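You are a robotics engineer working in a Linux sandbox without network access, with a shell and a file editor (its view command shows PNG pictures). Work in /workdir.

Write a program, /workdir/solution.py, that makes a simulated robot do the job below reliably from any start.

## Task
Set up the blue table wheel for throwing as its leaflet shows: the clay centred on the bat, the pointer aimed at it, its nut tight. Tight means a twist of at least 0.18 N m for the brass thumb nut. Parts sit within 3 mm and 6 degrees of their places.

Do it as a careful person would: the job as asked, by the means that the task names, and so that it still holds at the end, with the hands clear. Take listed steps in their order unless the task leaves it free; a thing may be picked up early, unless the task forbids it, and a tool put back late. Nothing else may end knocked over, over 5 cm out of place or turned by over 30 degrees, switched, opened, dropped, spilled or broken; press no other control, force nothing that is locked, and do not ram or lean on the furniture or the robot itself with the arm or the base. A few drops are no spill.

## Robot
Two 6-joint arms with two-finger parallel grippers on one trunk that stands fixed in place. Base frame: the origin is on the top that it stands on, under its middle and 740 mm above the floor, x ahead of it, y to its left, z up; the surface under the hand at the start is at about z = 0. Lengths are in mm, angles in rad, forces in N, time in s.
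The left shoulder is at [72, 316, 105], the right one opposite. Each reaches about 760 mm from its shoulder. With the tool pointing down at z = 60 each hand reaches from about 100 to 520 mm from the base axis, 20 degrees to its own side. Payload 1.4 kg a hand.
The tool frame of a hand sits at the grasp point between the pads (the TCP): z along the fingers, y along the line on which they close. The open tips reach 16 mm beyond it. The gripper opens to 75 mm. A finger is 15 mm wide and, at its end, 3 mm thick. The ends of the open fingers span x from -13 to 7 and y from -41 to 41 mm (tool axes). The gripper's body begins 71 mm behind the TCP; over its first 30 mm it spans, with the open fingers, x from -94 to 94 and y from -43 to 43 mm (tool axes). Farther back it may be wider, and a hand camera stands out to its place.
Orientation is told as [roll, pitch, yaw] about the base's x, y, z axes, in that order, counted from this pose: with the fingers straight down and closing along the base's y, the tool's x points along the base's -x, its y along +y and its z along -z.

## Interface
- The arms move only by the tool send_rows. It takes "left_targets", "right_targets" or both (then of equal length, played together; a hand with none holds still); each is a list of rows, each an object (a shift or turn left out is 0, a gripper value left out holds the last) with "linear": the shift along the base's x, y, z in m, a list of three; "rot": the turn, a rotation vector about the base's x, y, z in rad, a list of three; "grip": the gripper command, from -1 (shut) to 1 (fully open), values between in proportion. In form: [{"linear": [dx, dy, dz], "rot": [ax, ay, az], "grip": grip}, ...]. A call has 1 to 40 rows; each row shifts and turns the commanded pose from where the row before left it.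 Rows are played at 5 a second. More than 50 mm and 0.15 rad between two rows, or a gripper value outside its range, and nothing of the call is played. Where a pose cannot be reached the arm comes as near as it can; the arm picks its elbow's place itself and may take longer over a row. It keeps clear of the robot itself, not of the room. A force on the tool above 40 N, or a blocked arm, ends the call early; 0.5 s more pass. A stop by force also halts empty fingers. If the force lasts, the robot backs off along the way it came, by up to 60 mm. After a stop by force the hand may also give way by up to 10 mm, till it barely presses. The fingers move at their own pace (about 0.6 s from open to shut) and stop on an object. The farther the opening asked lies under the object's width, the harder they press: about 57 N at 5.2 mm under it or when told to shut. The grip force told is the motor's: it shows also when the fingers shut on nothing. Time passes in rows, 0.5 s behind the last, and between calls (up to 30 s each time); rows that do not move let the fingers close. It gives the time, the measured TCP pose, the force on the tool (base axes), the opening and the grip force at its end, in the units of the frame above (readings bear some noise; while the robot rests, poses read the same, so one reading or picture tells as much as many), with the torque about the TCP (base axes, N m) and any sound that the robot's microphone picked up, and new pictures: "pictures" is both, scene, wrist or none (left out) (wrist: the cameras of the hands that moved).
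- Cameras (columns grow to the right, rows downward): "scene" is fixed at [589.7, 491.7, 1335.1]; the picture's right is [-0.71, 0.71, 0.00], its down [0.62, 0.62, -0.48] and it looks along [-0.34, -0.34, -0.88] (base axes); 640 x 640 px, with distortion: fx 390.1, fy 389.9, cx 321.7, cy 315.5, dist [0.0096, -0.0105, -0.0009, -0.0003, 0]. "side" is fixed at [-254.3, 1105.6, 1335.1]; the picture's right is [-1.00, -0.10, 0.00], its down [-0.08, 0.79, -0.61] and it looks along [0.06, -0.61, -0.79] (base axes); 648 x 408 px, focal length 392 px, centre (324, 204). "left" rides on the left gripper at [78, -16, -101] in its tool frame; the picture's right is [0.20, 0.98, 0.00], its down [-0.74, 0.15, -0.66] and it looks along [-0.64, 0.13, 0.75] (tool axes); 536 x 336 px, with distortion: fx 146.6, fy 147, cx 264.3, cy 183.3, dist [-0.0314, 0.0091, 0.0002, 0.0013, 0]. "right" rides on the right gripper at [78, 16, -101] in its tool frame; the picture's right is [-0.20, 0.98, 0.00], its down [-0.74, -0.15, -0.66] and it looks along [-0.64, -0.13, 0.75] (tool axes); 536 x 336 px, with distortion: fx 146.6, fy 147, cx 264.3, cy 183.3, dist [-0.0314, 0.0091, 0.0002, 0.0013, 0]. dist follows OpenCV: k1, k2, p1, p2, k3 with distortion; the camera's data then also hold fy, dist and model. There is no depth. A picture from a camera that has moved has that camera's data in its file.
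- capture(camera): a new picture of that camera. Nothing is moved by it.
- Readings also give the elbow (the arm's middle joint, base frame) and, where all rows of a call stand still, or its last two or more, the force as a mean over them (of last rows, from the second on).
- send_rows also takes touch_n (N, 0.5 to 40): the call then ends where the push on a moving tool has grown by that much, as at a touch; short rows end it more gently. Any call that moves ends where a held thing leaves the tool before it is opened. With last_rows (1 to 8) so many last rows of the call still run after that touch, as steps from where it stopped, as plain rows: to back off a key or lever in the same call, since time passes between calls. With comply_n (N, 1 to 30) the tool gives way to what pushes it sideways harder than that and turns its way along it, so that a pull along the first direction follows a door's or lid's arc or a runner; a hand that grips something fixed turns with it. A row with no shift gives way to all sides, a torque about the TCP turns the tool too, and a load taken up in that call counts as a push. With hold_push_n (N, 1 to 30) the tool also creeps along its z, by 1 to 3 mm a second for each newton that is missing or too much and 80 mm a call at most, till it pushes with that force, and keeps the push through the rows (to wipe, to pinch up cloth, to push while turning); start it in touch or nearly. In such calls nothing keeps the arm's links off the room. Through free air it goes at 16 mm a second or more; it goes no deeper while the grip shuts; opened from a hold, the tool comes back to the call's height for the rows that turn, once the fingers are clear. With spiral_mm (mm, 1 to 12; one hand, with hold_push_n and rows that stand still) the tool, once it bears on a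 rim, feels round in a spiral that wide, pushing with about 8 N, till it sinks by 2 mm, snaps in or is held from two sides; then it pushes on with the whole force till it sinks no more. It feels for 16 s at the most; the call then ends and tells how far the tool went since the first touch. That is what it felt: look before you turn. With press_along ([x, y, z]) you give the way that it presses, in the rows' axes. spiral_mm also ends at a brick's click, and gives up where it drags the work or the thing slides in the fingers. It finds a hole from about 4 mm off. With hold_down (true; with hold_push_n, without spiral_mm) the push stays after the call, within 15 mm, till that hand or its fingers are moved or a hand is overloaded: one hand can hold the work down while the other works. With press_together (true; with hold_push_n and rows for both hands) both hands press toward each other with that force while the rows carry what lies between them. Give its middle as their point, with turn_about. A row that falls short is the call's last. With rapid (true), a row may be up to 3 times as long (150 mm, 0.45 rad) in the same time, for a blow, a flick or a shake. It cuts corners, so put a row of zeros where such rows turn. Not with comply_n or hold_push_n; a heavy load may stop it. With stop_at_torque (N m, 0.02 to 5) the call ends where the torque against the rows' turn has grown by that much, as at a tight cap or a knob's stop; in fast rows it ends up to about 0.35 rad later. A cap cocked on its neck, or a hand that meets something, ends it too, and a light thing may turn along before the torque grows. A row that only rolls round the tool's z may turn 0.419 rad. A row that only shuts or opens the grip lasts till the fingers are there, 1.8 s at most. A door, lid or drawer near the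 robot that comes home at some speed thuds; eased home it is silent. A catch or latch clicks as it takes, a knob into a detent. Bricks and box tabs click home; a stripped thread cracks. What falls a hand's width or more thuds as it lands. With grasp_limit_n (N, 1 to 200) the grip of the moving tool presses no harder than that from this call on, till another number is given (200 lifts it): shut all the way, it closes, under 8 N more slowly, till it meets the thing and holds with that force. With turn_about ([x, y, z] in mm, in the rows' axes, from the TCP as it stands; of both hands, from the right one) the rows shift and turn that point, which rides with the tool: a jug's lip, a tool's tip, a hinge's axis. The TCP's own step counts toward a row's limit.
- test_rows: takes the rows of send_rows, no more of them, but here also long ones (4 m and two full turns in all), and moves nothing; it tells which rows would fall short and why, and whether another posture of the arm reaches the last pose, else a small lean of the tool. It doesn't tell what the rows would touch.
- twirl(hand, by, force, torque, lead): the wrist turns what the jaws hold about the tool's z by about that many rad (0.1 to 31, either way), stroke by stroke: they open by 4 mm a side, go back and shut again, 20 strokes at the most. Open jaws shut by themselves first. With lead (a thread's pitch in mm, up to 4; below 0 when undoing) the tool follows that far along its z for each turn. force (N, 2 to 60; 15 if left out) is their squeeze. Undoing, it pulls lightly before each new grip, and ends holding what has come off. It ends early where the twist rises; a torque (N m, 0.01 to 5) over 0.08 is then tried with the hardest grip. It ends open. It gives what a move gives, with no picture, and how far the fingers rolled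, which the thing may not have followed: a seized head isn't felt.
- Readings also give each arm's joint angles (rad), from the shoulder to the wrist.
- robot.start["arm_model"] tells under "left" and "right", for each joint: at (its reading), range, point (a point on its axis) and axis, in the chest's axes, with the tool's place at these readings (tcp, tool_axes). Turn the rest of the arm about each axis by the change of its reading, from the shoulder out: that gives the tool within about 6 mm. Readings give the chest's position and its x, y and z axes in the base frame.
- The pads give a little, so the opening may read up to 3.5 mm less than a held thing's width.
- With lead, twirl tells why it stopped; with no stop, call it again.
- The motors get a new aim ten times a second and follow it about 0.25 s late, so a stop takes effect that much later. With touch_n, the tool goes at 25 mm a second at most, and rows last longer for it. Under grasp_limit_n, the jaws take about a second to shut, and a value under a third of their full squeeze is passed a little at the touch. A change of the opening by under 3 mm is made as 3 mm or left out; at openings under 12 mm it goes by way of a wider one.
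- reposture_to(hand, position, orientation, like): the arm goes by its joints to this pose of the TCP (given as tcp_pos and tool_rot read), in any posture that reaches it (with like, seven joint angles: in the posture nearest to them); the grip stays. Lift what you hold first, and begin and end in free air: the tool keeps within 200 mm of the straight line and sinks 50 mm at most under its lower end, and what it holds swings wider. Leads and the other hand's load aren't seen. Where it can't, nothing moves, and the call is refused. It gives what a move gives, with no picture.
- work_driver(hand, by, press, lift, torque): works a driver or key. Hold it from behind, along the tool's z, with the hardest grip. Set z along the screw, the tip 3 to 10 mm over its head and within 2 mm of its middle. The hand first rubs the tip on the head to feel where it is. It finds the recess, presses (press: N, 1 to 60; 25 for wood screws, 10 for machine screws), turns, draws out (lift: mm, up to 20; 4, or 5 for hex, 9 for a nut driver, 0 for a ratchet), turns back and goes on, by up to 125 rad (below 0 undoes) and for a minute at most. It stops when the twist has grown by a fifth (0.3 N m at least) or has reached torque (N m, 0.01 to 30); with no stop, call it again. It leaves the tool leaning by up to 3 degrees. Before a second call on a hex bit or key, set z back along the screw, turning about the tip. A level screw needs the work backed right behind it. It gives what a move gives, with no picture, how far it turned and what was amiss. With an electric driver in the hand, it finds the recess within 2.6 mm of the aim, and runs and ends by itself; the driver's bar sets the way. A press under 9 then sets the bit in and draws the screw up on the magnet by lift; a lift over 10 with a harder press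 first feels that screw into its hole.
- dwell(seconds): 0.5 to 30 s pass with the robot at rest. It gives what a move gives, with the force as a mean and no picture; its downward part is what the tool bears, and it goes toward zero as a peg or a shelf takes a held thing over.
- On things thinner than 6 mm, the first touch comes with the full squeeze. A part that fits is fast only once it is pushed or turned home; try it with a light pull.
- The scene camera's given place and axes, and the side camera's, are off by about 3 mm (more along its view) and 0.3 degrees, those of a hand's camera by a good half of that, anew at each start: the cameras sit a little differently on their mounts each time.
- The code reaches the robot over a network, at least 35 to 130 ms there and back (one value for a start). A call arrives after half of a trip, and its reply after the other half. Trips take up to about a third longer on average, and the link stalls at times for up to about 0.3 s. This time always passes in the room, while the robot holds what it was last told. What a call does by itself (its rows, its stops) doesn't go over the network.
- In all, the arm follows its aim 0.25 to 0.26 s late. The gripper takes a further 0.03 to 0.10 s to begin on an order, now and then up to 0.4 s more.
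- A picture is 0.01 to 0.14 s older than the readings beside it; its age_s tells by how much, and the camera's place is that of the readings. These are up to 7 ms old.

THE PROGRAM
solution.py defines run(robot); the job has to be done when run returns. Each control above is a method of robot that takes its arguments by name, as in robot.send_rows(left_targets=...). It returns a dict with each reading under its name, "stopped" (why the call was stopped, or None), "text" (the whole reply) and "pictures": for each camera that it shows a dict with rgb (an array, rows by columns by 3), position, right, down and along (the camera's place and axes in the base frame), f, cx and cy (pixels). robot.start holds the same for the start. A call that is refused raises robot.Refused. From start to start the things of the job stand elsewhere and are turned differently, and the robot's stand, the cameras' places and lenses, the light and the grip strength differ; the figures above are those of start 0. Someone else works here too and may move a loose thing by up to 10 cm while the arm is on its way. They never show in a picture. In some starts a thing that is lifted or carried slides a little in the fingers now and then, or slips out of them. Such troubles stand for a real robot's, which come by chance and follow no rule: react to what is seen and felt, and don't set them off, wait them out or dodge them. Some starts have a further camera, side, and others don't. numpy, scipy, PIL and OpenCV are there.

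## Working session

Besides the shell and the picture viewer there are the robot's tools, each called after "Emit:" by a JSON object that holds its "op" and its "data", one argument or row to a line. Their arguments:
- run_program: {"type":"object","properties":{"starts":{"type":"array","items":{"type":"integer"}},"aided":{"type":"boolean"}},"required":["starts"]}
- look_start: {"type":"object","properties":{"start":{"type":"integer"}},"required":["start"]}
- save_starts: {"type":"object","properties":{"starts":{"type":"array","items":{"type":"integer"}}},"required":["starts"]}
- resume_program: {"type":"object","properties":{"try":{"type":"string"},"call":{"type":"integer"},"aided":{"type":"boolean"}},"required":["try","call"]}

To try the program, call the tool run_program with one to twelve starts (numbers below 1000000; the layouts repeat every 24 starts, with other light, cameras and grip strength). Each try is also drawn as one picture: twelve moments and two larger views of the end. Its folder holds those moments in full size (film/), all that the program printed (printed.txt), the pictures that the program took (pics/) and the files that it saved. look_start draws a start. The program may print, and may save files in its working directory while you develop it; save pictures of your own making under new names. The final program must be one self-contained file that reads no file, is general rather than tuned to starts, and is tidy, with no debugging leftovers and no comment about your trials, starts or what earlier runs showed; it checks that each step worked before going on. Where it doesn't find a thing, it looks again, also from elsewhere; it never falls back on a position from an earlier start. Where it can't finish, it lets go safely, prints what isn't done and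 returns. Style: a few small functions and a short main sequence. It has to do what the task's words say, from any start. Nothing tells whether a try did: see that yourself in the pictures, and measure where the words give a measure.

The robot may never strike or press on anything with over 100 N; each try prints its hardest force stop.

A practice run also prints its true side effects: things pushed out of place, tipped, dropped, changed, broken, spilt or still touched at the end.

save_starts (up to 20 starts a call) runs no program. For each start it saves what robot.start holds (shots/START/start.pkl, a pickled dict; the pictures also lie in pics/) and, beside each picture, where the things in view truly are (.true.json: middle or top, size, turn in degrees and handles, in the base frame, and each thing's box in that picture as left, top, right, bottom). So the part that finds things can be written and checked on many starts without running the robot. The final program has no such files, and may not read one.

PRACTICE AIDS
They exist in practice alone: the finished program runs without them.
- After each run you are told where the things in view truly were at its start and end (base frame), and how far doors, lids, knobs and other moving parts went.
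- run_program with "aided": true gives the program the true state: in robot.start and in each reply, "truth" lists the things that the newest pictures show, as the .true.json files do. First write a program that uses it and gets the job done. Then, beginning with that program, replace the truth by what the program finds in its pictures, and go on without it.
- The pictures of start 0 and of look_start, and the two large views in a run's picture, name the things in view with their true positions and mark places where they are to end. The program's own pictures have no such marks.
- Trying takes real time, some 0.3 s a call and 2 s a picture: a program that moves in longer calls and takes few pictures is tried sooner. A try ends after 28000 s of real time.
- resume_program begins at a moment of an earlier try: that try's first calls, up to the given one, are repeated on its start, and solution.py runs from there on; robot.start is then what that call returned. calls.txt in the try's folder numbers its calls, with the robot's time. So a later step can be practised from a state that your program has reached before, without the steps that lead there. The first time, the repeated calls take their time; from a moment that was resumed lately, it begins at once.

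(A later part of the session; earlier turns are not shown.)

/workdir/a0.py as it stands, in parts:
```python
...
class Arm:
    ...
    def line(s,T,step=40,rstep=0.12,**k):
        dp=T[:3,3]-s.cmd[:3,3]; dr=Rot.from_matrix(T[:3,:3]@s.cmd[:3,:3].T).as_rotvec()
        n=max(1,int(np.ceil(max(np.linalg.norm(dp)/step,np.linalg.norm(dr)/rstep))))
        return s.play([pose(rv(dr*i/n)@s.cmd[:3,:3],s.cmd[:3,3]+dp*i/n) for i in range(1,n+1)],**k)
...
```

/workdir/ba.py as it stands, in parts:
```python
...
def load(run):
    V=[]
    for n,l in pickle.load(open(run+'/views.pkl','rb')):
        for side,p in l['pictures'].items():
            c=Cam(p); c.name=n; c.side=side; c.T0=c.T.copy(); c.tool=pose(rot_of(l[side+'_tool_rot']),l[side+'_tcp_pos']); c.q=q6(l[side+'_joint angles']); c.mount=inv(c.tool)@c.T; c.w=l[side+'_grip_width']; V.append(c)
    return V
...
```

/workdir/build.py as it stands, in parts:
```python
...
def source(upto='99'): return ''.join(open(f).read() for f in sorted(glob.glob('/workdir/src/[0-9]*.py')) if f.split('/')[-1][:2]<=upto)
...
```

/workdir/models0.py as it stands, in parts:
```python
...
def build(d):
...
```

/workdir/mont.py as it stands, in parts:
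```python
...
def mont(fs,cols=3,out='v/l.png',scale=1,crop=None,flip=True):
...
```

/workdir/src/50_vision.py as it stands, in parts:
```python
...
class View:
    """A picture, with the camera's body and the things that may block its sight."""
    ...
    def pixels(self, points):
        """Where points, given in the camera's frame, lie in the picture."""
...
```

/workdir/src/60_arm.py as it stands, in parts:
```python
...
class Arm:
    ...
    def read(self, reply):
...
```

```bash
cd /workdir && cat src/30_kinematics.py src/40_belief.py src/50_vision.py
```

```text
# ----------------------------------------------------------------- kinematics

LOWER = np.array([-2.583, -1.536, 0.035, -1.536, 0.035, -2.059])
UPPER = np.array([3.019, 2.059, 3.054, 1.536, 3.107, 2.059])
STRAIGHT = np.array([0, 0, np.pi / 2, 0, np.pi / 2, 0])
FLANGE = pose((166.3, 0, -44), np.pi / 2 * Y)
MASSES = [(1, (0, 0, 132), 1.4), (2, (120, 0, 55), 1.0), (3, (50, 0, 40), 0.45),
          (4, (10, 0, 0), 0.4), (6, (-35, 0, -90), 0.7)]


class Chain:
    """The joints of one arm; sign is 1 for the right arm and -1 for the left."""

    def __init__(self, sign):
        self.sign = sign
        self.links = np.array([(60, -300 * sign, 105), (20, 0, 0), (0, 0, 264), (245, 0, 60), (74, 0, 0), (0, 0, 0)])
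        self.axes = np.array([sign * Z, Y, Y, Y, -sign * Z, sign * X])

    def frames(self, q):
        """The frames of the six joints and of the tool."""
        F = list(itertools.accumulate(map(pose, self.links, self.axes * (q - STRAIGHT)[:, None]), np.matmul))
        return np.array(F + [F[-1] @ FLANGE])

    def screws(self, F):
        """The motion that each joint gives, one to a column."""
        axes = (F[:6, :3, :3] @ self.axes[:, :, None])[:, :, 0]
        return np.c_[np.cross(F[:6, :3, 3], axes), axes].T

    def loads(self, F, payload):
        """The torque of gravity on each joint, in N m."""
        screws, torque = self.screws(F), np.zeros(6)
        for link, point, mass in MASSES + [(6, *payload)]:
            x, y, _ = place(F[link], np.array(point))
            torque[:link + 1] -= 9.8e-3 * mass * (np.array([0, 0, 1, y, -x, 0]) @ screws)[:link + 1]
        return torque

    def joints(self, T):
        """The joint angles for a pose of the tool, and how far they are from their limits."""
        x, y, z = T[:3, 3] - 44 * T[:3, 0] - 166.3 * T[:3, 2] - self.links[0]
        heading = np.arctan2(y, x)
        M = spin(-heading) @ T
        yaw, pitch = np.arcsin(np.clip(M[1, 2], -1, 1)), np.arctan2(-M[2, 2], M[0, 2])
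        M = spin(-yaw) @ spin(-pitch, Y) @ M
        out, up = np.hypot(x, y) - 20 - 74 * np.cos(pitch), z + 74 * np.sin(pitch)
        forearm, reach = np.hypot(245, 60), np.hypot(out, up)
        bend = np.arccos(np.clip((reach ** 2 - 264 ** 2 - forearm ** 2) / (2 * 264 * forearm), -1, 1))
        shoulder = np.arctan2(out, up) - np.arctan2(forearm * np.sin(bend), 264 + forearm * np.cos(bend))
        elbow = bend + np.arctan2(60, 245)
        q = np.array([self.sign * heading, shoulder, elbow, pitch + np.pi / 2 - shoulder - elbow,
                      np.pi / 2 - self.sign * yaw, self.sign * np.arctan2(M[2, 1], M[1, 1])])
        return q, min((q - LOWER).min(), (UPPER - q).min(), (264 + forearm - reach) / 100)


@functools.lru_cache
def hand_balls(opening, sign):
    """Balls (x, y, z, r) in the tool frame that fill the fingers, the palm and the camera."""
    balls = []
    for side in (1, -1):
        for z, x0, x1, thick in ((14.5, -2, 5.5, 3), (8, -9, 5, 4), (0, -16, 4.5, 5.3), (-12, -25, 3.5, 7.4),
                                 (-25, -34, 1, 13), (-38, -44, -2, 18), (-52, -68, -7, 28)):
            count = 2 + int((x1 - x0) / max(thick, 6))
            balls += [(x, side * (opening + thick) / 2, z, thick / 2) for x in np.linspace(x0, x1, count)]
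        balls += [(x, side * y, -74, 15) for x in (-10, -44, -78) for y in (12, max(36, opening / 2 + 14))]
    balls += [(x, sign * x / 5, -109, 6) for x in (0, 20, 40, 60)] + [(85.5, sign * 17.6, -109, 16)]
    return np.array(balls + [(-44, 0, -105, 33), (-44, 0, -140, 33), (-44, 0, -175, 36)])


ARM_BALLS = {2: np.array([(x, 0, 60, 36) for x in range(0, 250, 50)]),
             3: np.array([(0, 0, 0, 42), (37, 0, 40, 38), (74, 0, 55, 40)])}


def place_balls(T, balls):
    return np.c_[place(T, balls[:, :3]), balls[:, 3]]


# ----------------------------------------------------------------- the filter

class Belief:
    """Small corrections to all poses and to both arms' models, with their covariance."""

    def __init__(self):
        self.mean, self.cov = np.zeros(0), np.zeros((0, 0))

    def add(self, sigma):
        n = len(self.mean)
        self.mean, self.cov = np.pad(self.mean, (0, len(sigma))), np.pad(self.cov, (0, len(sigma)))
        index = np.arange(n, n + len(sigma))
        self.fade(index, 0, sigma)
        return index

    def fade(self, index, keep, sigma):
        """Keeps this share of what is known about some corrections."""
        self.mean[index] *= keep
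        self.cov[index] *= np.reshape(keep, (-1, 1))
        self.cov[:, index] *= keep
        self.cov[index, index] += (1 - np.square(keep)) * np.square(sigma)

    def learn(self, H, error, sigma):
        """Takes in that H times the change of the corrections is the error, give or take sigma."""
        gain = self.cov @ H.T @ inv(H @ self.cov @ H.T + np.diag(np.square(sigma)))
        self.mean = self.mean + gain @ error
        self.cov = self.cov - gain @ H @ self.cov


class Body:
    """Something with a pose, on the table or riding on a parent."""

    def __init__(self, belief, T, sigma=(), parent=None, shape=None, name=''):
        self.belief, self.T, self.parent, self.shape, self.name = belief, T, parent, shape, name
        self.index = belief.add(sigma)

    @property
    def local(self):
        return self.T @ step(self.belief.mean[self.index]) if len(self.index) else self.T

    @property
    def pose(self):
        return self.parent.pose @ self.local if self.parent else self.local

    def jacobian(self):
        J = self.parent.jacobian() if self.parent else np.zeros((6, len(self.belief.mean)))
        if len(self.index):
            J[:, self.index] += adjoint(self.pose)
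        return J

    def motion_against(self, other):
        """How the corrections move this body against another, in this body's axes."""
        return adjoint(inv(self.pose)) @ (self.jacobian() - (other.jacobian() if other else 0))

    def put(self, T, sigma, parent=None):
        """Forgets the old pose for a new one, given against the parent."""
        self.T, self.parent = T, parent
        self.belief.fade(self.index, 0, sigma)

    def attach(self, parent):
        """From now on the body rides on the parent, where it is."""
        belief, F = self.belief, np.eye(len(self.belief.mean))
        F[self.index] = self.motion_against(parent)
        self.T, self.parent = (inv(parent.pose) if parent else np.eye(4)) @ self.pose, parent
        belief.mean[self.index] = 0
        belief.cov = F @ belief.cov @ F.T

    def loosen(self, sigma, frame):
        """The body may have moved by about sigma in the frame's axes."""
        A = adjoint(inv(self.pose) @ frame)
        self.belief.cov[np.ix_(self.index, self.index)] += A * np.square(sigma) @ A.T

    def settle(self, T, sigma, frame, other=None):
        """The body is known to lie at T against the other, give or take sigma in the frame's axes."""
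        H = adjoint(inv(frame) @ self.pose) @ self.motion_against(other)
        self.belief.learn(H, offset(np.eye(4), inv(frame) @ T @ inv(self.pose) @ frame), sigma)


# --------------------------------------------------------------------- vision

class View:
    """A picture, with the camera's body and the things that may block its sight."""

    def __init__(self, picture, camera, bodies, balls):
        self.camera, self.bodies, self.balls = camera, bodies, balls
        self.image = picture['rgb'].astype(np.float32)
        self.focal = np.array([picture['f'], picture.get('fy', picture['f'])])
        self.centre = np.array([picture['cx'], picture['cy']])
        self.dist = picture.get('dist', np.zeros(5))

    def pixels(self, points):
        """Where points, given in the camera's frame, lie in the picture."""
        depth = np.maximum(points[..., 2], 1e-3)
        x, y = (points[..., 0] / depth).clip(-3, 3), (points[..., 1] / depth).clip(-3, 3)
        k1, k2, p1, p2, k3 = self.dist
        r = np.minimum(x * x + y * y, 5)
        gain = 1 + r * (k1 + r * (k2 + r * k3))
        return np.stack([x * gain + 2 * p1 * x * y + p2 * (r + 2 * x * x),
                         y * gain + p1 * (r + 2 * y * y) + 2 * p2 * x * y], -1) * self.focal + self.centre

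    def covers(self, uv):
        return ((uv > 2) & (uv < np.array(self.image.shape[1::-1]) - 3)).all(-1)

    def edges(self, body):
        """The body's creases and outlines that are in sight."""
        camera, T, E = self.camera.pose, body.pose, body.shape.edges
        rays = place(inv(T), camera[:3, 3]) - E[:, :3]
        E = E[((E[:, 6:9] * E[:, 9:]).sum(1) < 0.6) | ((rays * E[:, 6:9]).sum(1) * (rays * E[:, 9:]).sum(1) < 0)]
        Q = place(inv(camera) @ T, E[:, :3])
        E = E[self.covers(self.pixels(Q)) & (Q[:, 2] > 20)]
        for other in self.bodies:
            if len(E) and (other is not body or body.shape.grow < 0):
                to_other = inv(other.pose)
                eye, points = place(to_other, camera[:3, 3]), place(to_other @ T, E[:, :3])
                if crosses(eye, points, other.shape.middle, other.shape.radius + 3).any():
                    E = E[~np.any([s.hides(eye, points, other.shape.grow) for s in other.shape.solids], 0)]
        points = place(T, E[:, :3])
        return E[~np.any([crosses(camera[:3, 3], points, ball[:3], ball[3]) for ball in self.balls], 0)]

    def nearest_edge(self, uv, along, reach):
        """The distance across to the likeliest edge at each pixel, and the edge's strength."""
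        across = along @ [[0, 1], [-1, 0]]
        s = np.arange(-reach.max() - 1, reach.max() + 1.1, 0.5)
        grid = (uv[:, None] + across[:, None] * s[:, None]).astype(np.float32)
        profile = sum(cv2.remap(self.image, grid + (k * along[:, None]).astype(np.float32), None, cv2.INTER_CUBIC,
                                borderMode=cv2.BORDER_REPLICATE) for k in (-0.9, 0, 0.9)) / 3
        slope = norm(profile[:, 2:] - profile[:, :-2], axis=2)
        a, b, c = slope[:, :-2], slope[:, 1:-1], slope[:, 2:]
        where = s[2:-2] + 0.25 * (c - a) / np.maximum(2 * b - a - c, 1e-6)
        b = b * ((b > a) & (b >= c) & (np.abs(where) < reach[:, None]))
        best = np.arange(len(uv)), (np.minimum(b, 25) * np.exp(-(s[2:-2] / reach[:, None]) ** 2)).argmax(1)
        return across, where[best] * (b[best] > 0), b[best] ** 2 / (b[best] ** 2 + 100)

    def match(self, body, E, doubt, share):
        """What the edges tell of a motion of the body (information, pull), and the share of them that fits."""
        T = inv(self.camera.pose) @ body.pose
        Q, stretch = place(T, E[:, :3]), E[:, 3:6] @ T[:3, :3].T
        uv = self.pixels(Q)
        along = self.pixels(Q + stretch) - uv
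        length = np.minimum(norm(along, axis=1), 2.5) / 2.5
        slope = unit(along) @ [[0, 1], [-1, 0]] * self.focal / Q[:, 2:]
        slope = np.c_[slope, -(slope * Q[:, :2]).sum(1) / Q[:, 2]] @ T[:3, :3]
        J = np.c_[slope, np.cross(E[:, :3], slope)]
        reach = 1.6 + share * np.minimum(2.5 * np.sqrt((J @ doubt * J).sum(1).clip(0)), 14)
        _, miss, strength = self.nearest_edge(uv, unit(along), reach)
        weight = length * strength / ((0.3 * reach) ** 2 + miss ** 2)
        information, pull = J.T * weight @ J, J.T * weight @ miss
        # Errors that many edges share set a floor under what one picture can tell.
        ray = place(inv(T), np.zeros(3)) - body.shape.middle
        size = norm(uv.std(0)) + 1
        floor = np.diag([0.08 ** 2] * 3 + [(0.15 / size) ** 2] * 3)
        floor[:3, :3] += np.outer(ray, ray) * (0.25 / size) ** 2
        A = adjoint(pose(body.shape.middle))
        soften = inv(np.eye(6) + information @ A @ floor @ A.T)
        return soften @ information, soften @ pull, np.average(strength * (np.abs(miss) < 0.9), weights=length)

    def observe(self, bodies):
        """Corrects the belief by the bodies' edges; gives each body's share of fitting edges."""
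        belief = self.camera.belief
        prior, fit = belief.mean.copy(), {}
        for k, share in enumerate((1, 1, 0.75, 0.55, 0.4, 0.25, 0.15, 0.05, 0, 0)):
            if k in (0, 3, 7):
                edges = {body: self.edges(body) for body in bodies}
            H, g = np.zeros_like(belief.cov), np.zeros_like(prior)
            for body, E in edges.items():
                if len(E) >= 6:
                    A = body.motion_against(self.camera)
                    information, pull, fit[body] = self.match(body, E, A @ belief.cov @ A.T, share)
                    if share or fit[body] > 0.25:
                        H, g = H + A.T @ information @ A, g + A.T @ pull
            cov = np.linalg.solve(np.eye(len(g)) + belief.cov @ H, belief.cov)
            belief.mean = prior + cov @ (g + H @ (belief.mean - prior))
        belief.cov = (cov + cov.T) / 2
        return fit
```

```bash
cd /workdir && cat src/60_arm.py src/70_cell.py src/75_grasps.py
```

```text
# ------------------------------------------------------------------- the arms

PLAY = np.array([0.0015, 0.001, 0.001, 0.002, 0.003, 0.003])
# Joint offsets, sag for each N m, play, and the shift and turn of the arm's foot and of its tool.
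MODEL_SIGMA = np.r_[[0.01, 0.01, 0.015, 0.025, 0.035, 0.035], [0.001, 0.002, 0.004, 0.012, 0.012, 0.012], PLAY,
                    [2, 2, 1.5, 0.01, 0.015, 0.005], [2, 2, 2, 0.01, 0.01, 0.015]]
NO_LOAD = (0, 0, 0), 0.0


def rows_along(poses, grip):
    rows = [offset(A, B) for A, B in zip(poses, poses[1:])]
    return [dict(linear=list(v[:3] / 1000), rot=list(v[3:]), **({} if grip is None else {'grip': grip})) for v in rows]


def grip_for(opening):
    return None if opening is None else float(np.clip(opening / 37.5 - 1, -1, 1))


def room(balls, solids, spare=0.0):
    """The least gap from the balls to the table and the solids, as a share of the gap that they need."""
    points, size, need = balls[:, :3], balls[:, 3] + spare, 0.5 + balls[:, 3] / 3
    least = ((points[:, 2] - size) / need).min()
    for entry in solids:
        if isinstance(entry, np.ndarray):
            gap = (cdist(points, entry[:, :3]) - entry[:, 3]).min(1) - 15
            least = min(least, ((gap - size) / need).min())
            continue
        to_solid, middle, solid = entry
        near = norm(points - middle, axis=1) < solid.radius + size + need
        if near.any():
            least = min(least, ((solid.gap(place(to_solid, points[near])) - size[near]) / need[near]).min())
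    return min(least, 1.0)


class Arm:
    """An arm and its hand. Its pose is where the tool truly is, its reading what the motors tell."""

    def __init__(self, cell, side):
        self.cell, self.side, self.belief = cell, side, cell.belief
        self.chain = Chain(1 if side == 'right' else -1)
        self.index = self.belief.add(MODEL_SIGMA)
        self.payload, self.q = NO_LOAD, np.zeros(6)
        self.fingers = {s: Body(self.belief, np.eye(4), parent=self, shape=FINGERS[s], name='finger') for s in FINGERS}
        self.palm = Body(self.belief, np.eye(4), parent=self, shape=PALM, name='palm')
        self.read(cell.robot.start)
        picture = cell.robot.start['pictures'][side]
        camera = pose(picture['position'])
        camera[:3, :3] = Rotation.from_matrix(np.transpose([picture[k] for k in ('right', 'down', 'along')])).as_matrix()
        self.camera = Body(self.belief, inv(self.reading) @ camera, [1.7] * 3 + [0.003] * 3, self)

    def read(self, reply):
        self.reading = pose(reply[self.side + '_tcp_pos'], Rotation.from_euler('xyz', reply[self.side + '_tool_rot']).as_rotvec()) @ DOWN
        self.opening, self.force = reply[self.side + '_grip_width'], np.array(reply[self.side + '_contact_force'])
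        q, _ = self.chain.joints(self.reading)
        self.belief.fade(self.index[12:18], np.exp(-np.abs(q - self.q) / 0.15), PLAY)
        self.q, self.frames = q, self.chain.frames(q)
        self.loads = self.chain.loads(self.frames, self.payload)
        for side, finger in self.fingers.items():
            finger.T = pose(side * self.opening / 2 * Y)

    def true_pose(self, q, loads):
        offsets, sag, play, foot, tip = self.belief.mean[self.index].reshape(5, 6)
        return step(foot) @ self.chain.frames(q + offsets + sag * loads + play)[6] @ step(tip)

    @property
    def pose(self):
        return self.true_pose(self.q, self.loads)

    def jacobian(self):
        J, screws = np.zeros((6, len(self.belief.mean))), self.chain.screws(self.frames)
        J[:, self.index] = np.hstack([screws, screws * self.loads, screws, np.eye(6), adjoint(self.pose)])
        return J

    def aim(self, T):
        """The reading at which the tool truly is at T."""
        A = T
        for _ in range(3):
            q, _ = self.chain.joints(A)
            frames = self.chain.frames(q)
            A = frames[6] @ inv(self.true_pose(q, self.chain.loads(frames, self.payload))) @ T
        return A

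    def balls(self, frames=None, T=None, opening=None):
        """Balls that fill the arm and its hand, as they are or with the tool at T."""
        frames, T = (self.frames, self.pose) if frames is None else (frames, T)
        hand = place_balls(T, hand_balls(round(self.opening if opening is None else opening), self.chain.sign))
        return np.vstack([hand] + [place_balls(frames[k], balls) for k, balls in ARM_BALLS.items()])

    @property
    def other(self):
        return next(arm for arm in self.cell.arms if arm is not self)

    @property
    def held(self):
        return [thing for thing in self.cell.things if thing.parent is self]

    def ease(self, T, opening, solids):
        """How well the arm can stand with its tool at T: 1 is in comfort, below 0 not at all."""
        q, margin = self.chain.joints(T)
        if -0.05 < margin < 0.25:
            q, margin = self.chain.joints(self.aim(T))
        if margin < 0.03:
            return margin - 0.03
        return min((margin - 0.03) / 0.15, room(self.balls(self.chain.frames(q), T, opening), solids))

    def travel(self, T, opening=None):
        """Goes to the true pose T in an arc by the joints, clear of everything."""
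        goal, margin = self.chain.joints(self.aim(T))
        if margin < 0:
            raise Failed(f'the {self.side} arm cannot reach its goal')
        solids, chance = self.cell.solids(self.held) + [self.other.balls()], np.random.default_rng(0)
        error = inv(self.reading) @ self.pose
        load = [np.c_[place(part.local, part.shape.points), np.zeros(len(part.shape.points))] for part in self.held]
        best = -np.inf, None
        for rise in np.linspace(0, 1.6, 120):
            high = chance.uniform([-0.7, 0.7, 1.0], [0.3, 1.3, 1.5])
            knots = self.q + np.outer([0, *chance.uniform([0, 0.7], [0.3, 1]), 1] if rise else [0, 1 / 3, 2 / 3, 1], goal - self.q)
            knots[1:3, 1:5] += rise * chance.uniform(0.3, 1, (2, 1)) * (np.r_[high, np.pi / 2] - knots[1:3, 1:5])
            path = self.arc(knots)
            balls, spare = [], []
            for frames in path[1:]:
                at = frames[6] @ error
                balls += [self.balls(frames, at, max(self.opening, opening or 0))] + [place_balls(at, b) for b in load]
                away = min(norm(offset(frames[6], end[6]) * [1, 1, 1, 80, 80, 80]) for end in (path[0], path[-1]))
                spare += [np.full(len(b), min(0.3 * away, 16)) for b in balls[len(spare):]]
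            best = max(best, (room(np.vstack(balls), solids, np.concatenate(spare)), -rise, path), key=lambda b: b[0])
            if best[0] > 0.7:
                break
        if best[0] < -3:
            raise Failed(f'no clear way for the {self.side} arm')
        self.route_note = best[:2]
        reply = self.send([frames[6] for frames in best[2]], opening)
        if reply['stopped'] and self.held == []:
            raise Failed(f'the {self.side} arm was stopped on its way: {reply["stopped"]}')

    def arc(self, knots):
        """Frames along the curve that four postures span, a row apart, slow at both ends."""
        def curve(n):
            t = np.linspace(0, 1, n + 1)[:, None]
            t = t - 0.7 * np.sin(2 * np.pi * t) / (2 * np.pi)
            blend = np.hstack([(1 - t) ** 3, 3 * t * (1 - t) ** 2, 3 * t * t * (1 - t), t ** 3])
            return [self.chain.frames(q.clip(LOWER + 0.01, UPPER - 0.01)) for q in blend @ knots]
        path = curve(12)
        steps = np.array([offset(A[6], B[6]) for A, B in zip(path, path[1:])])
        return curve(int(12 * max(norm(steps[:, :3], axis=1).max() / 40, norm(steps[:, 3:], axis=1).max() / 0.125)) + 2)

    def call(self, control, **options):
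        reply = getattr(self.cell.robot, control)(**options)
        for arm in self.cell.arms:
            arm.read(reply)
        return reply

    def send(self, poses, opening=None, **options):
        """Plays the steps between the poses; gives the last reply."""
        rows = rows_along(poses, grip_for(opening))
        for k in range(0, len(rows), 40):
            reply = self.call('send_rows', **{self.side + '_targets': rows[k:k + 40]}, **options)
            if reply['stopped']:
                break
        return reply

    def move(self, T, opening=None, pace=25, **options):
        """Goes straight to the true pose T, by pace mm a row."""
        v = offset(self.reading, self.aim(T))
        n = int(max(norm(v[:3]) / pace, norm(v[3:]) / 0.12)) + 1
        poses = [pose(self.reading[:3, 3] + v[:3] * k / n, v[3:] * k / n) @ pose(-self.reading[:3, 3]) @ self.reading
                 for k in range(n + 1)]
        return self.send(poses, opening, **options)

    def reach(self, T, within=0.5, **options):
        """Moves to T and takes up what the soft joints leave undone."""
        for _ in range(4):
            reply = self.move(T, **options)
            miss = offset(self.pose, T)
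            if reply['stopped'] or (norm(miss[:3]) < within and norm(miss[3:]) < within / 60):
                break
        return reply

    def grip(self, opening, **options):
        return self.send([self.reading] * 2, opening, **options)

    def view(self, picture=None):
        picture = picture or self.grip(None, pictures='wrist')['pictures'][self.side]
        others = self.other.balls()
        return View(picture, self.camera, self.cell.things + [self.palm, *self.fingers.values()], others[others[:, 3] > 8])

    def look(self, view=None):
        """Takes a picture and learns from all that it shows."""
        view = view or self.view()
        near = [b for b in self.cell.things if norm(b.pose[:3, 3] - self.camera.pose[:3, 3]) < 350 + b.shape.radius]
        empty = self.opening > 60 and not self.held
        return view.observe(near + (list(self.fingers.values()) if empty else []))


# --------------------------------------------------------------- the work top

# Room kept free round the wheel: its leaflet behind it, the other kit and its leaflet to its right.
KEEP_OUT = [Solid(np.vstack([block(90, 265, 0, 0, 310, -20), block(38, 265, 280, 280, 362, -20)])),
            Solid(block(110, 25, 0, 11, -40, -500)), Solid(block(24, 24, 0, 40, 115, -500)),
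            Solid(block(140, 40, 0, 75, 0, -595)), Solid(block(160, 100, 0, 200, 0, -750)),
            Solid(np.vstack([block(90, 250, 0, 0, 310, -720), block(38, 250, 280, 280, 362, -720)]))]
MAST = Solid(block(40, 40, 0, 900))


class Cell:
    """The robot, the things that it has seen and the room that it must keep out of."""

    def __init__(self, robot):
        self.robot, self.belief, self.things = robot, Belief(), []
        self.fixtures = [(np.eye(4), MAST)]
        self.arms = [Arm(self, side) for side in ('left', 'right')]

    def add(self, name, T, sigma):
        self.things.append(Body(self.belief, T, sigma, shape=SHAPES[name], name=name))
        return self.things[-1]

    def named(self, name):
        return [thing for thing in self.things if thing.name == name]

    def solids(self, without=()):
        posed = self.fixtures + [(thing.pose, solid) for thing in self.things if thing not in without
                                 for solid in thing.shape.solids]
        return [(inv(T), place(T, solid.middle), solid) for T, solid in posed]


# --------------------------------------------------------------------- grasps

PAD = np.array([(7.1, 0, -40), (7.1, 0, 16), (-3.5, 0, 16), (-53, 0, -40)])


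def pinch(point, heading, tilt, depth, lean=0.0):
    """The tool with its pads centred on a point and reaching some depth below it."""
    outline = place(tool((0, 0, 0), 0, tilt), PAD)
    low = outline[:, 2].argmin()
    z = outline[low, 2] + depth
    x = np.mean([np.interp(z, side[:, 2], side[:, 0]) for side in (outline[low::-1], outline[low:])])
    return pose(point, heading * Z) @ spin(lean, X) @ tool((-x, 0, -z), 0, tilt)


def turns(n):
    return np.arange(n) * 2 * np.pi / n


def grasps(spots, depth, tilts, best_tilt):
    """All pinches at the spots (point, heading, lean, cost), each with its cost."""
    return [(pinch(point, heading, tilt * DEG, depth, lean), cost + abs(tilt - best_tilt) / 120)
            for point, heading, lean, cost in spots for tilt in tilts]


class Kind(NamedTuple):
    """How a part is handled."""
    grasps: list
    width: float     # between the pads
    opening: float   # of the fingers as they come and go
    force: float     # the most that it is squeezed with
    mass: float
    symmetry: int    # how many turns about its axis look the same
    draw: float      # how far it rises to come free where it lies
    sink: float      # how far it goes down onto its seat


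KINDS = {
    'pan': Kind(grasps([((118.6 * np.cos(a), 118.6 * np.sin(a), 32), a + side * np.pi / 2, side * 0.185, abs(a - np.pi / 2) / 3)
                        for a in np.arange(30, 151, 10) * DEG for side in (1, -1)], 14, range(-10, 51, 10), 15),
                3.8, 28, 200, 0.15, 1, 0, 16),
    'head': Kind(grasps([((0, 0, 20), side * np.pi / 2, 0, 0) for side in (1, -1)], 10, range(0, 51, 5), 20),
                 51, 68, 200, 0.4, 2, 0, 18),
    'pin': Kind(grasps([((0, 0, 5), a, 0, 0) for a in turns(24)], 3, range(0, 61, 10), 10), 12, 30, 200, 0, 24, 12, 12),
    'bat': Kind(grasps([((69.5 * end, 0, 9), side * np.pi / 2, 0, 0) for end in (1, -1) for side in (1, -1)], 7.5, range(-5, 56, 5), 15),
                17, 32, 200, 0.2, 2, 0, 10),
    'ball': Kind(grasps([((0, 0, 22), a, 0, 0) for a in turns(24)], 10, range(0, 51, 10), 15), 51, 75, 6, 0.12, 24, 0, 0),
    'post': Kind(grasps([((0, 0, z), a, 0, z / 400) for a in turns(4) for z in (60, 80, 100)], 10, range(30, 81, 5), 45),
                 12, 50, 200, 0.05, 4, 26, 26),
    'pointer': Kind(grasps([((0, 0, 8), a, 0, 0) for a in turns(2)], 5.5, range(-10, 56, 5), 20), 22, 44, 200, 0.02, 1, 0, 26),
    'nut': Kind(grasps([((0, 0, 7), a, 0, 0) for a in turns(24)], 4.5, range(10, 56, 5), 25), 26.4, 46, 200, 0.05, 24, 0, 11),
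}


def backed_off(T, name):
    """Where the open hand waits before it takes a part, and goes after it has let go."""
    return lifted(T, 10) @ pose(-50 * Z) if name == 'post' else lifted(T, 50 if name == 'ball' else 32)


def like(T, name):
    return [T @ spin(a) for a in turns(KINDS[name].symmetry)]


class Hold(NamedTuple):
    merit: float
    arm: Arm
    grasp: np.ndarray
    cost: float


class Planner:
    """Chooses the hand and the grasp for a part."""

    def __init__(self, cell, part):
        self.cell, self.part, self.kind = cell, part, KINDS[part.name]
        self.solids, self.known = cell.solids([part]), {}

    def ease(self, arm, T, rise):
        key = arm.side, rise, (T.round(2) + 0.0).tobytes()
            ease = 1.0
            for at in (T, lifted(T, max(rise + 7, 16)), backed_off(T, self.part.name) if self.part.name == 'post' else T):
                if ease > 0:
                    ease = min(ease, arm.ease(at, self.kind.opening, self.solids))
            self.known[key] = ease

    def sift(self, holds, poses, rise):
        """Those of the holds that also serve at one of the poses, best first."""
        rated = [(hold, max(self.ease(hold.arm, T @ hold.grasp, rise) for T in poses)) for hold in holds]
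        return sorted([hold._replace(merit=min(hold.merit, ease - hold.cost)) for hold, ease in rated if ease > 0],
                      key=lambda hold: -hold.merit)

    def holds(self, poses, rise):
        return self.sift([Hold(1 - cost, arm, grasp, cost) for grasp, cost in self.kind.grasps for arm in self.cell.arms],
                         poses, rise)

    def plan(self, seats, spots):
        """(merit, hold, spot): the next hold, and where to put the part down if it can't go to a seat in one."""
        first = self.holds([self.part.pose], self.kind.draw)
        best = max([(hold.merit, hold, None) for hold in self.sift(first, seats, self.kind.sink)[:1]] + [(-9, None, None)],
                   key=lambda way: way[0])
        if best[0] < 0.3 and first:
            last = self.holds(seats, self.kind.sink)
            for spot in filter(self.is_free, spots):
                onward = self.sift(last[:12], [spot], 0)
                hither = onward and onward[0].merit - 0.35 > best[0] and self.sift(first[:30], like(spot, self.part.name), 0)
                if hither and min(hither[0].merit, onward[0].merit) - 0.35 > best[0]:
                    best = min(hither[0].merit, onward[0].merit) - 0.35, hither[0], spot
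        return best

    def is_free(self, spot):
        points = place(lifted(spot, 16), self.part.shape.points)
        return room(np.c_[points, np.zeros(len(points))], self.solids, 15) > 0.5
```

```bash
cd /workdir && cat build.py devlib.py devhook.py x1.py t2.py mont.py
```

```text
import glob,sys
def source(upto='99'): return ''.join(open(f).read() for f in sorted(glob.glob('/workdir/src/[0-9]*.py')) if f.split('/')[-1][:2]<=upto)
if __name__=='__main__':
    s=source().rstrip()+'\n'
    for f in sys.argv[1:]: s+='\n\n'+open(f).read()
    open('/workdir/solution.py','w').write(s); compile(s,'solution.py','exec'); print(len(s.splitlines()),'lines')
import pickle,json,time,os
np.set_printoptions(precision=2,suppress=True,linewidth=200)
def truth_poses(things):
    out=[]
    for t in things:
        c=np.array(t['centre'],float); y=np.radians(t['yaw']); n=t['name']; z0=t['foot_top_z'][0]
        k={'splash pan half':('pan',0,(0,-61.5),0),'aluminium head':('head',90,(0,0),0),'small red bat':('bat',90,(0,0),0),'stiff clay ball':('ball',0,(0,0),0),'bat pin':('pin',0,(0,0),12),
           'gauge post':('post',0,(0,0),0),'gauge pointer':('pointer',180,(-44.5,0),0),'brass thumb nut':('nut',0,(0,0),0),'table wheel':('wheel',90,(0,0),0),'pin rack':('rack',90,(0,0),0)}.get(n)
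        if k: out.append((k[0],pose((c[0],c[1],z0+k[3]),(y+np.radians(k[1]))*Z)@pose((*k[2],0))))
    return out
def layout_truth(n):
    import glob
    n%=24; seen={}
    for f in sorted(glob.glob(f'/workdir/shots/{n}/pics/*.true.json')):
        for t in json.load(open(f))['things']: seen[t['name'],tuple(t['centre'])]=t
    out=truth_poses(seen.values()); names=[k for k,_ in out]
    if 'wheel' not in names: out.append(('wheel',pose((380,430 if n==15 else 230 if n in(0,1,4,9,10,11,12,14) else 130,0))))
    return sorted(out,key=lambda o:o[0]!='wheel')
def overlay(view,bodies,sc=2,fit=None,colour=(0,255,0)):
    im=cv2.resize((255*(view.image[:,:,::-1]/255)**.7).astype(np.uint8),None,fx=sc,fy=sc,interpolation=cv2.INTER_CUBIC)
    for b in bodies:
        E=view.edges(b)
        if len(E):
            for u,v in (view.pixels(place(inv(view.camera.pose)@b.pose,E[:,:3]))+.5)*sc-.5: cv2.circle(im,(int(round(u)),int(round(v))),0 if sc<4 else 1,colour if not fit or fit.get(b,0)>.25 else (0,0,255),-1)
    return im
def sd(b,other=None):
    A=b.motion_against(other); C=A@b.belief.cov@A.T; return np.sqrt(np.diag(C))*[1,1,1,57.3,57.3,57.3]
def show(T): return np.r_[T[:3,3],np.degrees(Rotation.from_matrix(T[:3,:3]).as_rotvec())].round(1)
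exec(open('/workdir/devlib.py').read())
LOGF=open('log.txt','w',buffering=1); REC=[]; os.makedirs('ov',exist_ok=True)
def log(*a): print(*a,file=LOGF)
START=int(os.getcwd().split('start')[-1].split('_')[0]) if 'start' in os.getcwd() else -1
_call=Arm.call
def call(self,control,**o):
    before=self.reading; r=_call(self,control,**o); k=len(REC)
    pics={s:{**p,'rgb':cv2.imencode('.png',p['rgb'])[1]} for s,p in (r.get('pictures') or {}).items() if s in('left','right')}
    REC.append((control,o,{**r,'pictures':pics})); h=self.side
    if 'pictures' not in o:
        rows=o.get(h+'_targets',[]); want=sum((np.array(x['linear'])*1000 for x in rows),np.zeros(3))
        extra=[x for x in r['text'].split('\n') if x and not x.startswith(('left_','right_','time:','chest')) and 'allow a turn' not in x]
        log(f"{k} t{r['time']} {h[0]} n{len(rows)}",{a:b for a,b in o.items() if 'targets' not in a} or '','at',self.pose[:3,3].round(1),'want',want.round(1),'lag',(self.reading[:3,3]-before[:3,3]-want).round(1),'F',self.force,'M',r[h+'_wrist_torque'],'w',self.opening,r[h+'_finger_force'],r['stopped'] or '',extra or '')
    return r
Arm.call=call
_observe=View.observe
def observe(self,bodies):
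    arm=self.camera.parent; before=arm.pose; was={b:b.local for b in bodies}; fit=_observe(self,bodies)
    def mv(b):
        d=offset(was[b],b.local); return f'({d[:3].round(1)}{norm(d[3:])/DEG:.1f})' if norm(d[:3])>.6 or norm(d[3:])>.02 else ''
    log(f'   look{len(REC)-1} {arm.side[0]}',(offset(before,arm.pose)*[1,1,1,57.3,57.3,57.3]).round(1),' '.join(f"{b.name[:4]}{'*' if b.parent is arm else ''}:{f:.2f}{mv(b)}" for b,f in fit.items() if b.name!='finger'))
    cv2.imwrite(f'ov/{len(REC)-1:03d}.jpg',overlay(self,fit,2,fit),[1,88]); return fit
View.observe=observe
def dump(): pickle.dump(REC,open('rec.pkl','wb'))
def truth_cell(robot):
    cell=Cell(robot); REC.append(('start',{},{**robot.start,'pictures':{s:{**p,'rgb':cv2.imencode('.png',p['rgb'])[1]} for s,p in robot.start['pictures'].items() if s in('left','right')}}))
    for k,T in layout_truth(START): cell.add(k,T,[2,2,.2,.002,.002,.03])
    W=cell.named('wheel')[0].pose; cell.fixtures+=[(W,s) for s in KEEP_OUT]+[(cell.named('bat')[0].pose,Solid(block(42,55,-28,0)))]
    return cell
def over(arm,az): return arm.chain.frames(np.array([arm.chain.sign*az*DEG,0,1.25,1.5,np.pi/2,0]))[6]
def wake(cell):
    for a in cell.arms:
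        d=(a.pose[:3,3]-a.chain.links[0])*[1,1,0]; a.move(pose(-unit(d)*50*(norm(d)>300)+28*Z)@a.pose)
    l,r=cell.arms
    for a,az in ((l,15),(l,-25),(r,45),(r,10)): a.travel(over(a,az)); a.look()
def run(robot):
    try: go(robot)
    finally: dump()
def go(robot):
    cell=truth_cell(robot); wake(cell); l,r=cell.arms; W=cell.named('wheel')[0].pose
    # camera shape
    for k,(hl,hr) in enumerate((((330,130,235,-60,45),(330,-80,200,80,50)),((300,130,235,-20,45),(360,-70,200,110,50)),((330,130,235,-60,45),(230,-60,200,70,55)))):
        l.travel(tool(hl[:3],hl[3]*DEG,hl[4]*DEG)); l.look(); r.travel(tool(hr[:3],hr[3]*DEG,hr[4]*DEG)); r.look(); log('CAMVIEW',len(REC)-1,l.pose.tolist(),r.camera.pose.tolist())
    r.travel(over(r,10))
    for tilt in (0,20,45):
        T=lambda z: W@pinch((-75,20,DECK+z),-20*DEG,tilt*DEG,0)
        l.travel(T(60),opening=30); l.reach(T(25)); l.look(); l.reach(T(5)); l.look(); log('TILT',tilt)
        for i in range(11): l.send([l.reading,lifted(l.reading,-1)]); log('      tip height',round(l.pose[2,3]-T(0)[2,3],2))
        l.look(); log('      tip height',round(l.pose[2,3]-T(0)[2,3],2))
        for i in range(7): l.send([l.reading,lifted(l.reading,1.5)]); log('      tip height',round(l.pose[2,3]-T(0)[2,3],2))
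        l.reach(T(6)); l.move(T(-10),pace=2,touch_n=4); log('      tip height',round(l.pose[2,3]-T(0)[2,3],2))
        l.grip(30); l.send([l.reading,lifted(l.reading,10)])
        l.send([l.reading]*10,hold_push_n=6,press_along=[0,0,-1]); log('      tip height',round(l.pose[2,3]-T(0)[2,3],2))
        l.grip(30); l.send([l.reading,lifted(l.reading,20)])
import build,sys; exec(build.source('75')); exec(open('devlib.py').read())
def desc(T):
    z=T[:3,2]; y=T[:3,1]; h=np.degrees(np.arctan2(-y[0],y[1])); return f'h{h:.0f}t{np.degrees(np.arctan2(z@[np.cos(h*DEG),np.sin(h*DEG),0],-z[2])):.0f}'
for n in map(int,sys.argv[1:]) if sys.argv[1:] else range(24):
    class R: start=pickle.load(open(f'shots/{n}/start.pkl','rb'))
    cell=Cell(R)
    for k,T in layout_truth(n): cell.add(k,T,[2,2,.2,.002,.002,.03])
    W=cell.named('wheel')[0].pose; cell.fixtures+=[(W,s) for s in KEEP_OUT]+[(cell.named('bat')[0].pose,Solid(block(42,55,-28,0)))]
    H=lifted(W,94.3); P=W@lifted(SOCKET,70); pans=sorted(cell.named('pan'),key=lambda b:b.pose[1,3]); pins=cell.named('pin')
    jobs=[(pans[0],W@lifted(spin(np.pi/2),DECK)),(pans[1],W@lifted(spin(-np.pi/2),DECK)),(cell.named('head')[0],H)]+[(p,H@pose((0,58*s,20))) for p,s in zip(pins,(1,-1))]+[(cell.named('bat')[0],lifted(H,20)),(cell.named('ball')[0],lifted(H,29))]
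    jobs+=[(b,P) for b in cell.named('post')]+[(b,lifted(P,110.3)@spin(np.pi/2)) for b in cell.named('pointer')]+[(b,lifted(P,125)) for b in cell.named('nut')]
    out=f'{n} wy{W[1,3]:.0f}'; t=time.time(); free=[place(b.pose,b.shape.middle)*[1,1,0] for b in pans+cell.named('head')+cell.named('ball')]
    for part,seat in jobs:
        seats=like(seat,part.name); out+=f' | {part.name[:4]}'
        for leg in range(3):
            spots=[pose(p,a*Z)@pose(-part.shape.middle*[1,1,0]) for p in free for a in turns(24)[:24//KINDS[part.name].symmetry]]
            J=Planner(cell,part); m,hold,spot=J.plan(seats,spots)
            if not hold: out+=' NONE'; break
            out+=f' {hold.arm.side[0]}{m:.2f} {desc(part.pose@hold.grasp)}'
            if spot is None: break
            out+=f' via{spot[:2,3].round()}'; part.put(spot,[1]*6)
        part.put(seat,[1]*6)
    print(out,f'{time.time()-t:.1f}s',flush=True)
import cv2,numpy as np,glob,sys
def mont(fs,cols=3,out='v/l.png',scale=1,crop=None,flip=True):
    ims=[]
    for f in fs:
        im=cv2.imread(f) if isinstance(f,str) else f
        if crop: im=im[crop[1]:crop[3],crop[0]:crop[2]]
        if flip: im=im[::-1,::-1]
        im=cv2.resize(np.ascontiguousarray(im),None,fx=scale,fy=scale,interpolation=cv2.INTER_CUBIC)
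        if isinstance(f,str): cv2.putText(im,f.split('/')[-1][:-4],(3,14),0,0.5,(255,0,255),1)
        ims.append(im)
    h=max(i.shape[0] for i in ims); w=max(i.shape[1] for i in ims)
    ims=[cv2.copyMakeBorder(i,0,h-i.shape[0],0,w-i.shape[1],0) for i in ims]
    while len(ims)%cols: ims.append(ims[0]*0)
    cv2.imwrite(out,np.vstack([np.hstack(ims[i:i+cols]) for i in range(0,len(ims),cols)]))
def wrist(run): return [f for f in sorted(glob.glob(f'runs/{run}*/pics/*.png')) if ('left' in f or 'right' in f) and '/000_' not in f]
```

View /workdir/start0/pics/000_scene.png

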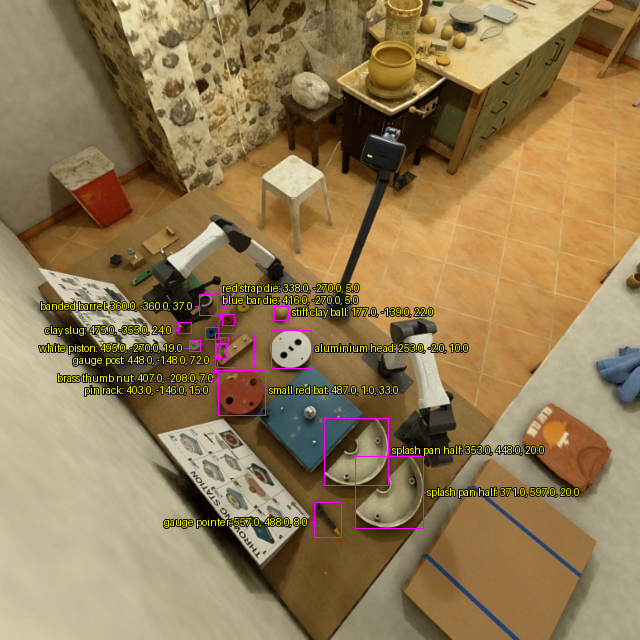

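```bash
cd /workdir && cat t3.py t4.py; ls runs runs/010_start1 shots/1 shots/1/pics; python -c "
import json
d=json.load(open('shots/5/pics/000_scene.true.json'))
print(d.keys())
for t in d['things']: print({k:v for k,v in t.items() if k!='box'})
"
```

```text
import build,sys; exec(build.source('75')); exec(open('devlib.py').read())
def why(arm,T,rise,kind,cell,part):
    out=[]
    for at in (T,lifted(T,max(rise+6,16))):
        q,m=arm.chain.joints(at); lim=np.minimum(q-LOWER,UPPER-q); j=lim.argmin()
        out.append((m,'q%d'%j if lim[j]<=m+1e-9 else 'reach'))
    m,w=min(out)
    q,_=arm.chain.joints(T); B=arm.balls(arm.chain.frames(q),T,kind.opening); S=cell.solids([part]); r=room(B,S)
    return m,w,r
for n in map(int,sys.argv[2:]):
    class R: start=pickle.load(open(f'shots/{n}/start.pkl','rb'))
    cell=Cell(R)
    for k,T in layout_truth(n): cell.add(k,T,[2,2,.2,.002,.002,.03])
    W=cell.named('wheel')[0].pose; cell.fixtures+=[(W,s) for s in KEEP_OUT]+[(cell.named('bat')[0].pose,Solid(block(42,55,-28,0)))]
    H=lifted(W,94.3); P=W@lifted(SOCKET,70); pans=sorted(cell.named('pan'),key=lambda b:b.pose[1,3]); pins=cell.named('pin')
    sw=-1 if 'swap' in sys.argv[1] else 1
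    jobs=[(pans[0],W@lifted(spin(-sw*np.pi/2),DECK)),(pans[1],W@lifted(spin(sw*np.pi/2),DECK)),(cell.named('head')[0],H)]+[(p,H@pose((0,58*s,20))) for p,s in zip(pins,(1,-1))]+[(cell.named('bat')[0],lifted(H,20)),(cell.named('ball')[0],lifted(H,29))]
    jobs+=[(b,P) for b in cell.named('post')]+[(b,lifted(P,110.3)@spin(np.pi/2)) for b in cell.named('pointer')]+[(b,lifted(P,125)) for b in cell.named('nut')]
    for part,seat in jobs:
        if part.name in sys.argv[1]:
            kind=KINDS[part.name]; o=f'{n} wy{W[1,3]:.0f} {part.name} {part.pose[:2,3].round()}'
            for arm in cell.arms:
                res=[]
                for G,c in kind.grasps:
                    a=why(arm,part.pose@G,kind.draw,kind,cell,part)
                    sc=lambda a:min(a[0],a[2]*.3)
                    if sc(a)<-.25: continue
                    b=max(((why(arm,s@G,kind.sink,kind,cell,part),i) for i,s in enumerate(like(seat,part.name))),key=lambda x:sc(x[0]))[0]
                    T=part.pose@G; z=T[:3,2]; y=T[:3,1]; h=np.arctan2(-y[0],y[1]); t=np.arctan2(z@[np.cos(h),np.sin(h),0],-z[2])
                    res.append((min(sc(a),sc(b)),f' || {arm.side[0]} h{h/DEG:.0f} t{t/DEG:.0f} at{G[:2,3].round()} pick {a[0]:.2f}{a[1]} r{a[2]:.1f} place {b[0]:.2f}{b[1]} r{b[2]:.1f}'))
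                if res: o+=max(res)[1]
            print(o,flush=True)
        part.put(seat,[1]*6)
import build,sys,glob; exec(build.source('75')); exec(open('devlib.py').read())
from mont import mont
ims=[]
for run in ('24','26','29','39'):
    V=pickle.load(open(f'runs/008_start{run}/views.pkl','rb'))
    class R: start=V[0][1]
    cell=Cell(R)
    for k,T in layout_truth(int(run)): cell.add(k,T,[2,2,.2,.002,.002,.03])
    for n,l in V[1:]:
        for a in cell.arms: a.read(l)
        for a in cell.arms:
            if a.side in l['pictures']:
                v=a.view(l['pictures'][a.side]); a.look(v); C=a.camera.pose; O=a.other.camera.pose
                if n not in('left-55','right45'): continue
                im=cv2.resize((255*(v.image[:,:,::-1]/255)**.55).astype(np.uint8),None,fx=8,fy=8,interpolation=cv2.INTER_CUBIC)
                px=lambda P:((v.pixels(place(inv(C)@O,P))+.5)*8-.5)
                B=block(16,16,-25,0); U=px(B)
                if not v.covers(U.mean(0)/8): continue
                for i in range(8):
                    for j in range(i):
                        if (B[i]!=B[j]).sum()==1: cv2.line(im,tuple(U[i].astype(int)),tuple(U[j].astype(int)),(0,255,0),1)
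                c=U.mean(0).astype(int); ims.append(cv2.copyMakeBorder(im,200,200,200,200,0)[c[1]:c[1]+400,c[0]:c[0]+400]); print(run,n,norm(C[:3,3]-O[:3,3]))
mont(ims,3,'v/l.png')
runs:
003_start4
004_start15
005_start1
006_start1
007_start1
008_start24
008_start25
008_start26
008_start27
008_start28
008_start29
008_start30
008_start31
008_start32
008_start33
008_start34
008_start39
009_start1
010_start1

runs/010_start1:
calls.txt
film
film.png
log.txt
ov
pics
printed.txt
rec.pkl
solution.py

shots/1:
pics
start.pkl

shots/1/pics:
000_left.json
000_left.png
000_left.true.json
000_right.json
000_right.png
000_right.true.json
000_scene.json
000_scene.png
000_scene.true.json
000_side.json
000_side.png
000_side.true.json
dict_keys(['time_s', 'things'])
{'name': 'splash pan half', 'centre': [391.0, 334.0, 20.0], 'size': [244.0, 121.0, 40.0], 'yaw': -1.0, 'tilt': 0, 'foot_top_z': [0.0, 40.0], 'handles': [[393.0, 391.0, 32.0]]}
{'name': 'splash pan half', 'centre': [384.0, 488.0, 20.0], 'size': [244.0, 121.0, 40.0], 'yaw': 3.0, 'tilt': 0, 'foot_top_z': [0.0, 40.0], 'handles': [[381.0, 545.0, 32.0]]}
{'name': 'aluminium head', 'centre': [282.0, -92.0, 10.0], 'size': [150.0, 150.0, 20.0], 'yaw': -94.0, 'tilt': 0, 'foot_top_z': [0.0, 20.0], 'handles': [[282.0, -92.0, 15.0]]}
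{'name': 'small red bat', 'centre': [495.0, -101.0, 33.0], 'size': [156.0, 156.0, 9.0], 'yaw': -86.0, 'tilt': 0, 'foot_top_z': [28.0, 37.0], 'handles': [[425.0, -106.0, 33.0]]}
{'name': 'stiff clay ball', 'centre': [145.0, -181.0, 22.0], 'size': [52.0, 52.0, 44.0], 'yaw': -106.0, 'tilt': 0, 'foot_top_z': [0.0, 44.0]}
{'name': 'bat pin', 'centre': [338.0, -233.0, 29.0], 'size': [12.0, 12.0, 22.0], 'yaw': -95.0, 'tilt': 0, 'foot_top_z': [18.0, 40.0]}
{'name': 'bat pin', 'centre': [383.0, -237.0, 29.0], 'size': [12.0, 12.0, 22.0], 'yaw': -95.0, 'tilt': 0, 'foot_top_z': [18.0, 40.0]}
{'name': 'gauge post', 'centre': [433.0, -241.0, 72.0], 'size': [12.0, 12.0, 136.0], 'yaw': -95.0, 'tilt': 0, 'foot_top_z': [4.0, 140.0]}
{'name': 'gauge pointer', 'centre': [568.0, 395.0, 8.0], 'size': [111.0, 22.0, 15.0], 'yaw': -90.0, 'tilt': 0, 'foot_top_z': [0.0, 15.0]}
{'name': 'brass thumb nut', 'centre': [646.0, -128.0, 7.0], 'size': [27.0, 27.0, 14.0], 'yaw': -81.0, 'tilt': 0, 'foot_top_z': [0.0, 14.0]}
{'name': 'pin rack', 'centre': [388.0, -237.0, 15.0], 'size': [44.0, 140.0, 30.0], 'yaw': -95.0, 'tilt': 0, 'foot_top_z': [0.0, 30.0]}
{'name': 'blue bar die', 'centre': [416.0, -370.0, 5.0], 'size': [45.0, 45.0, 10.0], 'yaw': -90.0, 'tilt': 0, 'foot_top_z': [0.0, 10.0]}
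{'name': 'red strap die', 'centre': [338.0, -370.0, 5.0], 'size': [45.0, 45.0, 10.0], 'yaw': -90.0, 'tilt': 0, 'foot_top_z': [0.0, 10.0]}
{'name': 'white piston', 'centre': [495.0, -370.0, 19.0], 'size': [40.0, 40.0, 38.0], 'yaw': -90.0, 'tilt': 0, 'foot_top_z': [0.0, 38.0]}
{'name': 'banded barrel', 'centre': [360.0, -460.0, 37.0], 'size': [55.0, 55.0, 73.0], 'yaw': -90.0, 'tilt': 0, 'foot_top_z': [0.0, 73.0]}
{'name': 'table wheel', 'centre': [380.0, 130.0, 56.0], 'size': [250.0, 250.0, 112.0], 'yaw': -90.0, 'tilt': 0, 'foot_top_z': [0.0, 112.0]}
```

```bash
cd /workdir && cat > lf.py <<'E'
import build,sys; exec(build.source('75')); exec(open('devlib.py').read())
from mont import mont
def ortho(p,z=0,x0=-150,x1=850,y0=-900,y1=900,res=3):
    xs=np.arange(x0,x1,res); ys=np.arange(y1,y0,-res)
    P=np.stack(list(np.meshgrid(xs,ys,indexing='ij'))+[np.full((len(xs),len(ys)),z)],-1)[::-1]
    R=np.array([p[k] for k in('right','down','along')]); Q=(P-np.array(p['position']))@R.T
    v=View(p,None,[],[]); uv=v.pixels(Q).astype(np.float32)
    im=cv2.remap(np.ascontiguousarray(p['rgb'][:,:,::-1]),uv,None,cv2.INTER_CUBIC)
    for x in range(0,801,100): cv2.line(im,(0,int((x1-x)/res)),(12,int((x1-x)/res)),(0,255,0)); cv2.putText(im,str(x),(12,int((x1-x)/res)+4),0,.35,(0,255,0))
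    for y in range(-800,801,100): cv2.line(im,(int((y1-y)/res),0),(int((y1-y)/res),12),(0,255,0)); cv2.putText(im,str(y),(int((y1-y)/res)-12,22),0,.3,(0,255,0))
    return im
if __name__=='__main__':
  ims=[]
  for n in map(int,sys.argv[1:]):
    s=pickle.load(open(f'shots/{n}/start.pkl','rb')); im=ortho(s['pictures']['scene']); cv2.putText(im,str(n),(560,320),0,.6,(255,0,255),2); ims.append(im)
  mont(ims,3,'v/l.png',flip=False)
E
python lf.py 0 1 4 5 13 18 19 20 15
```

```text
(no output)
```

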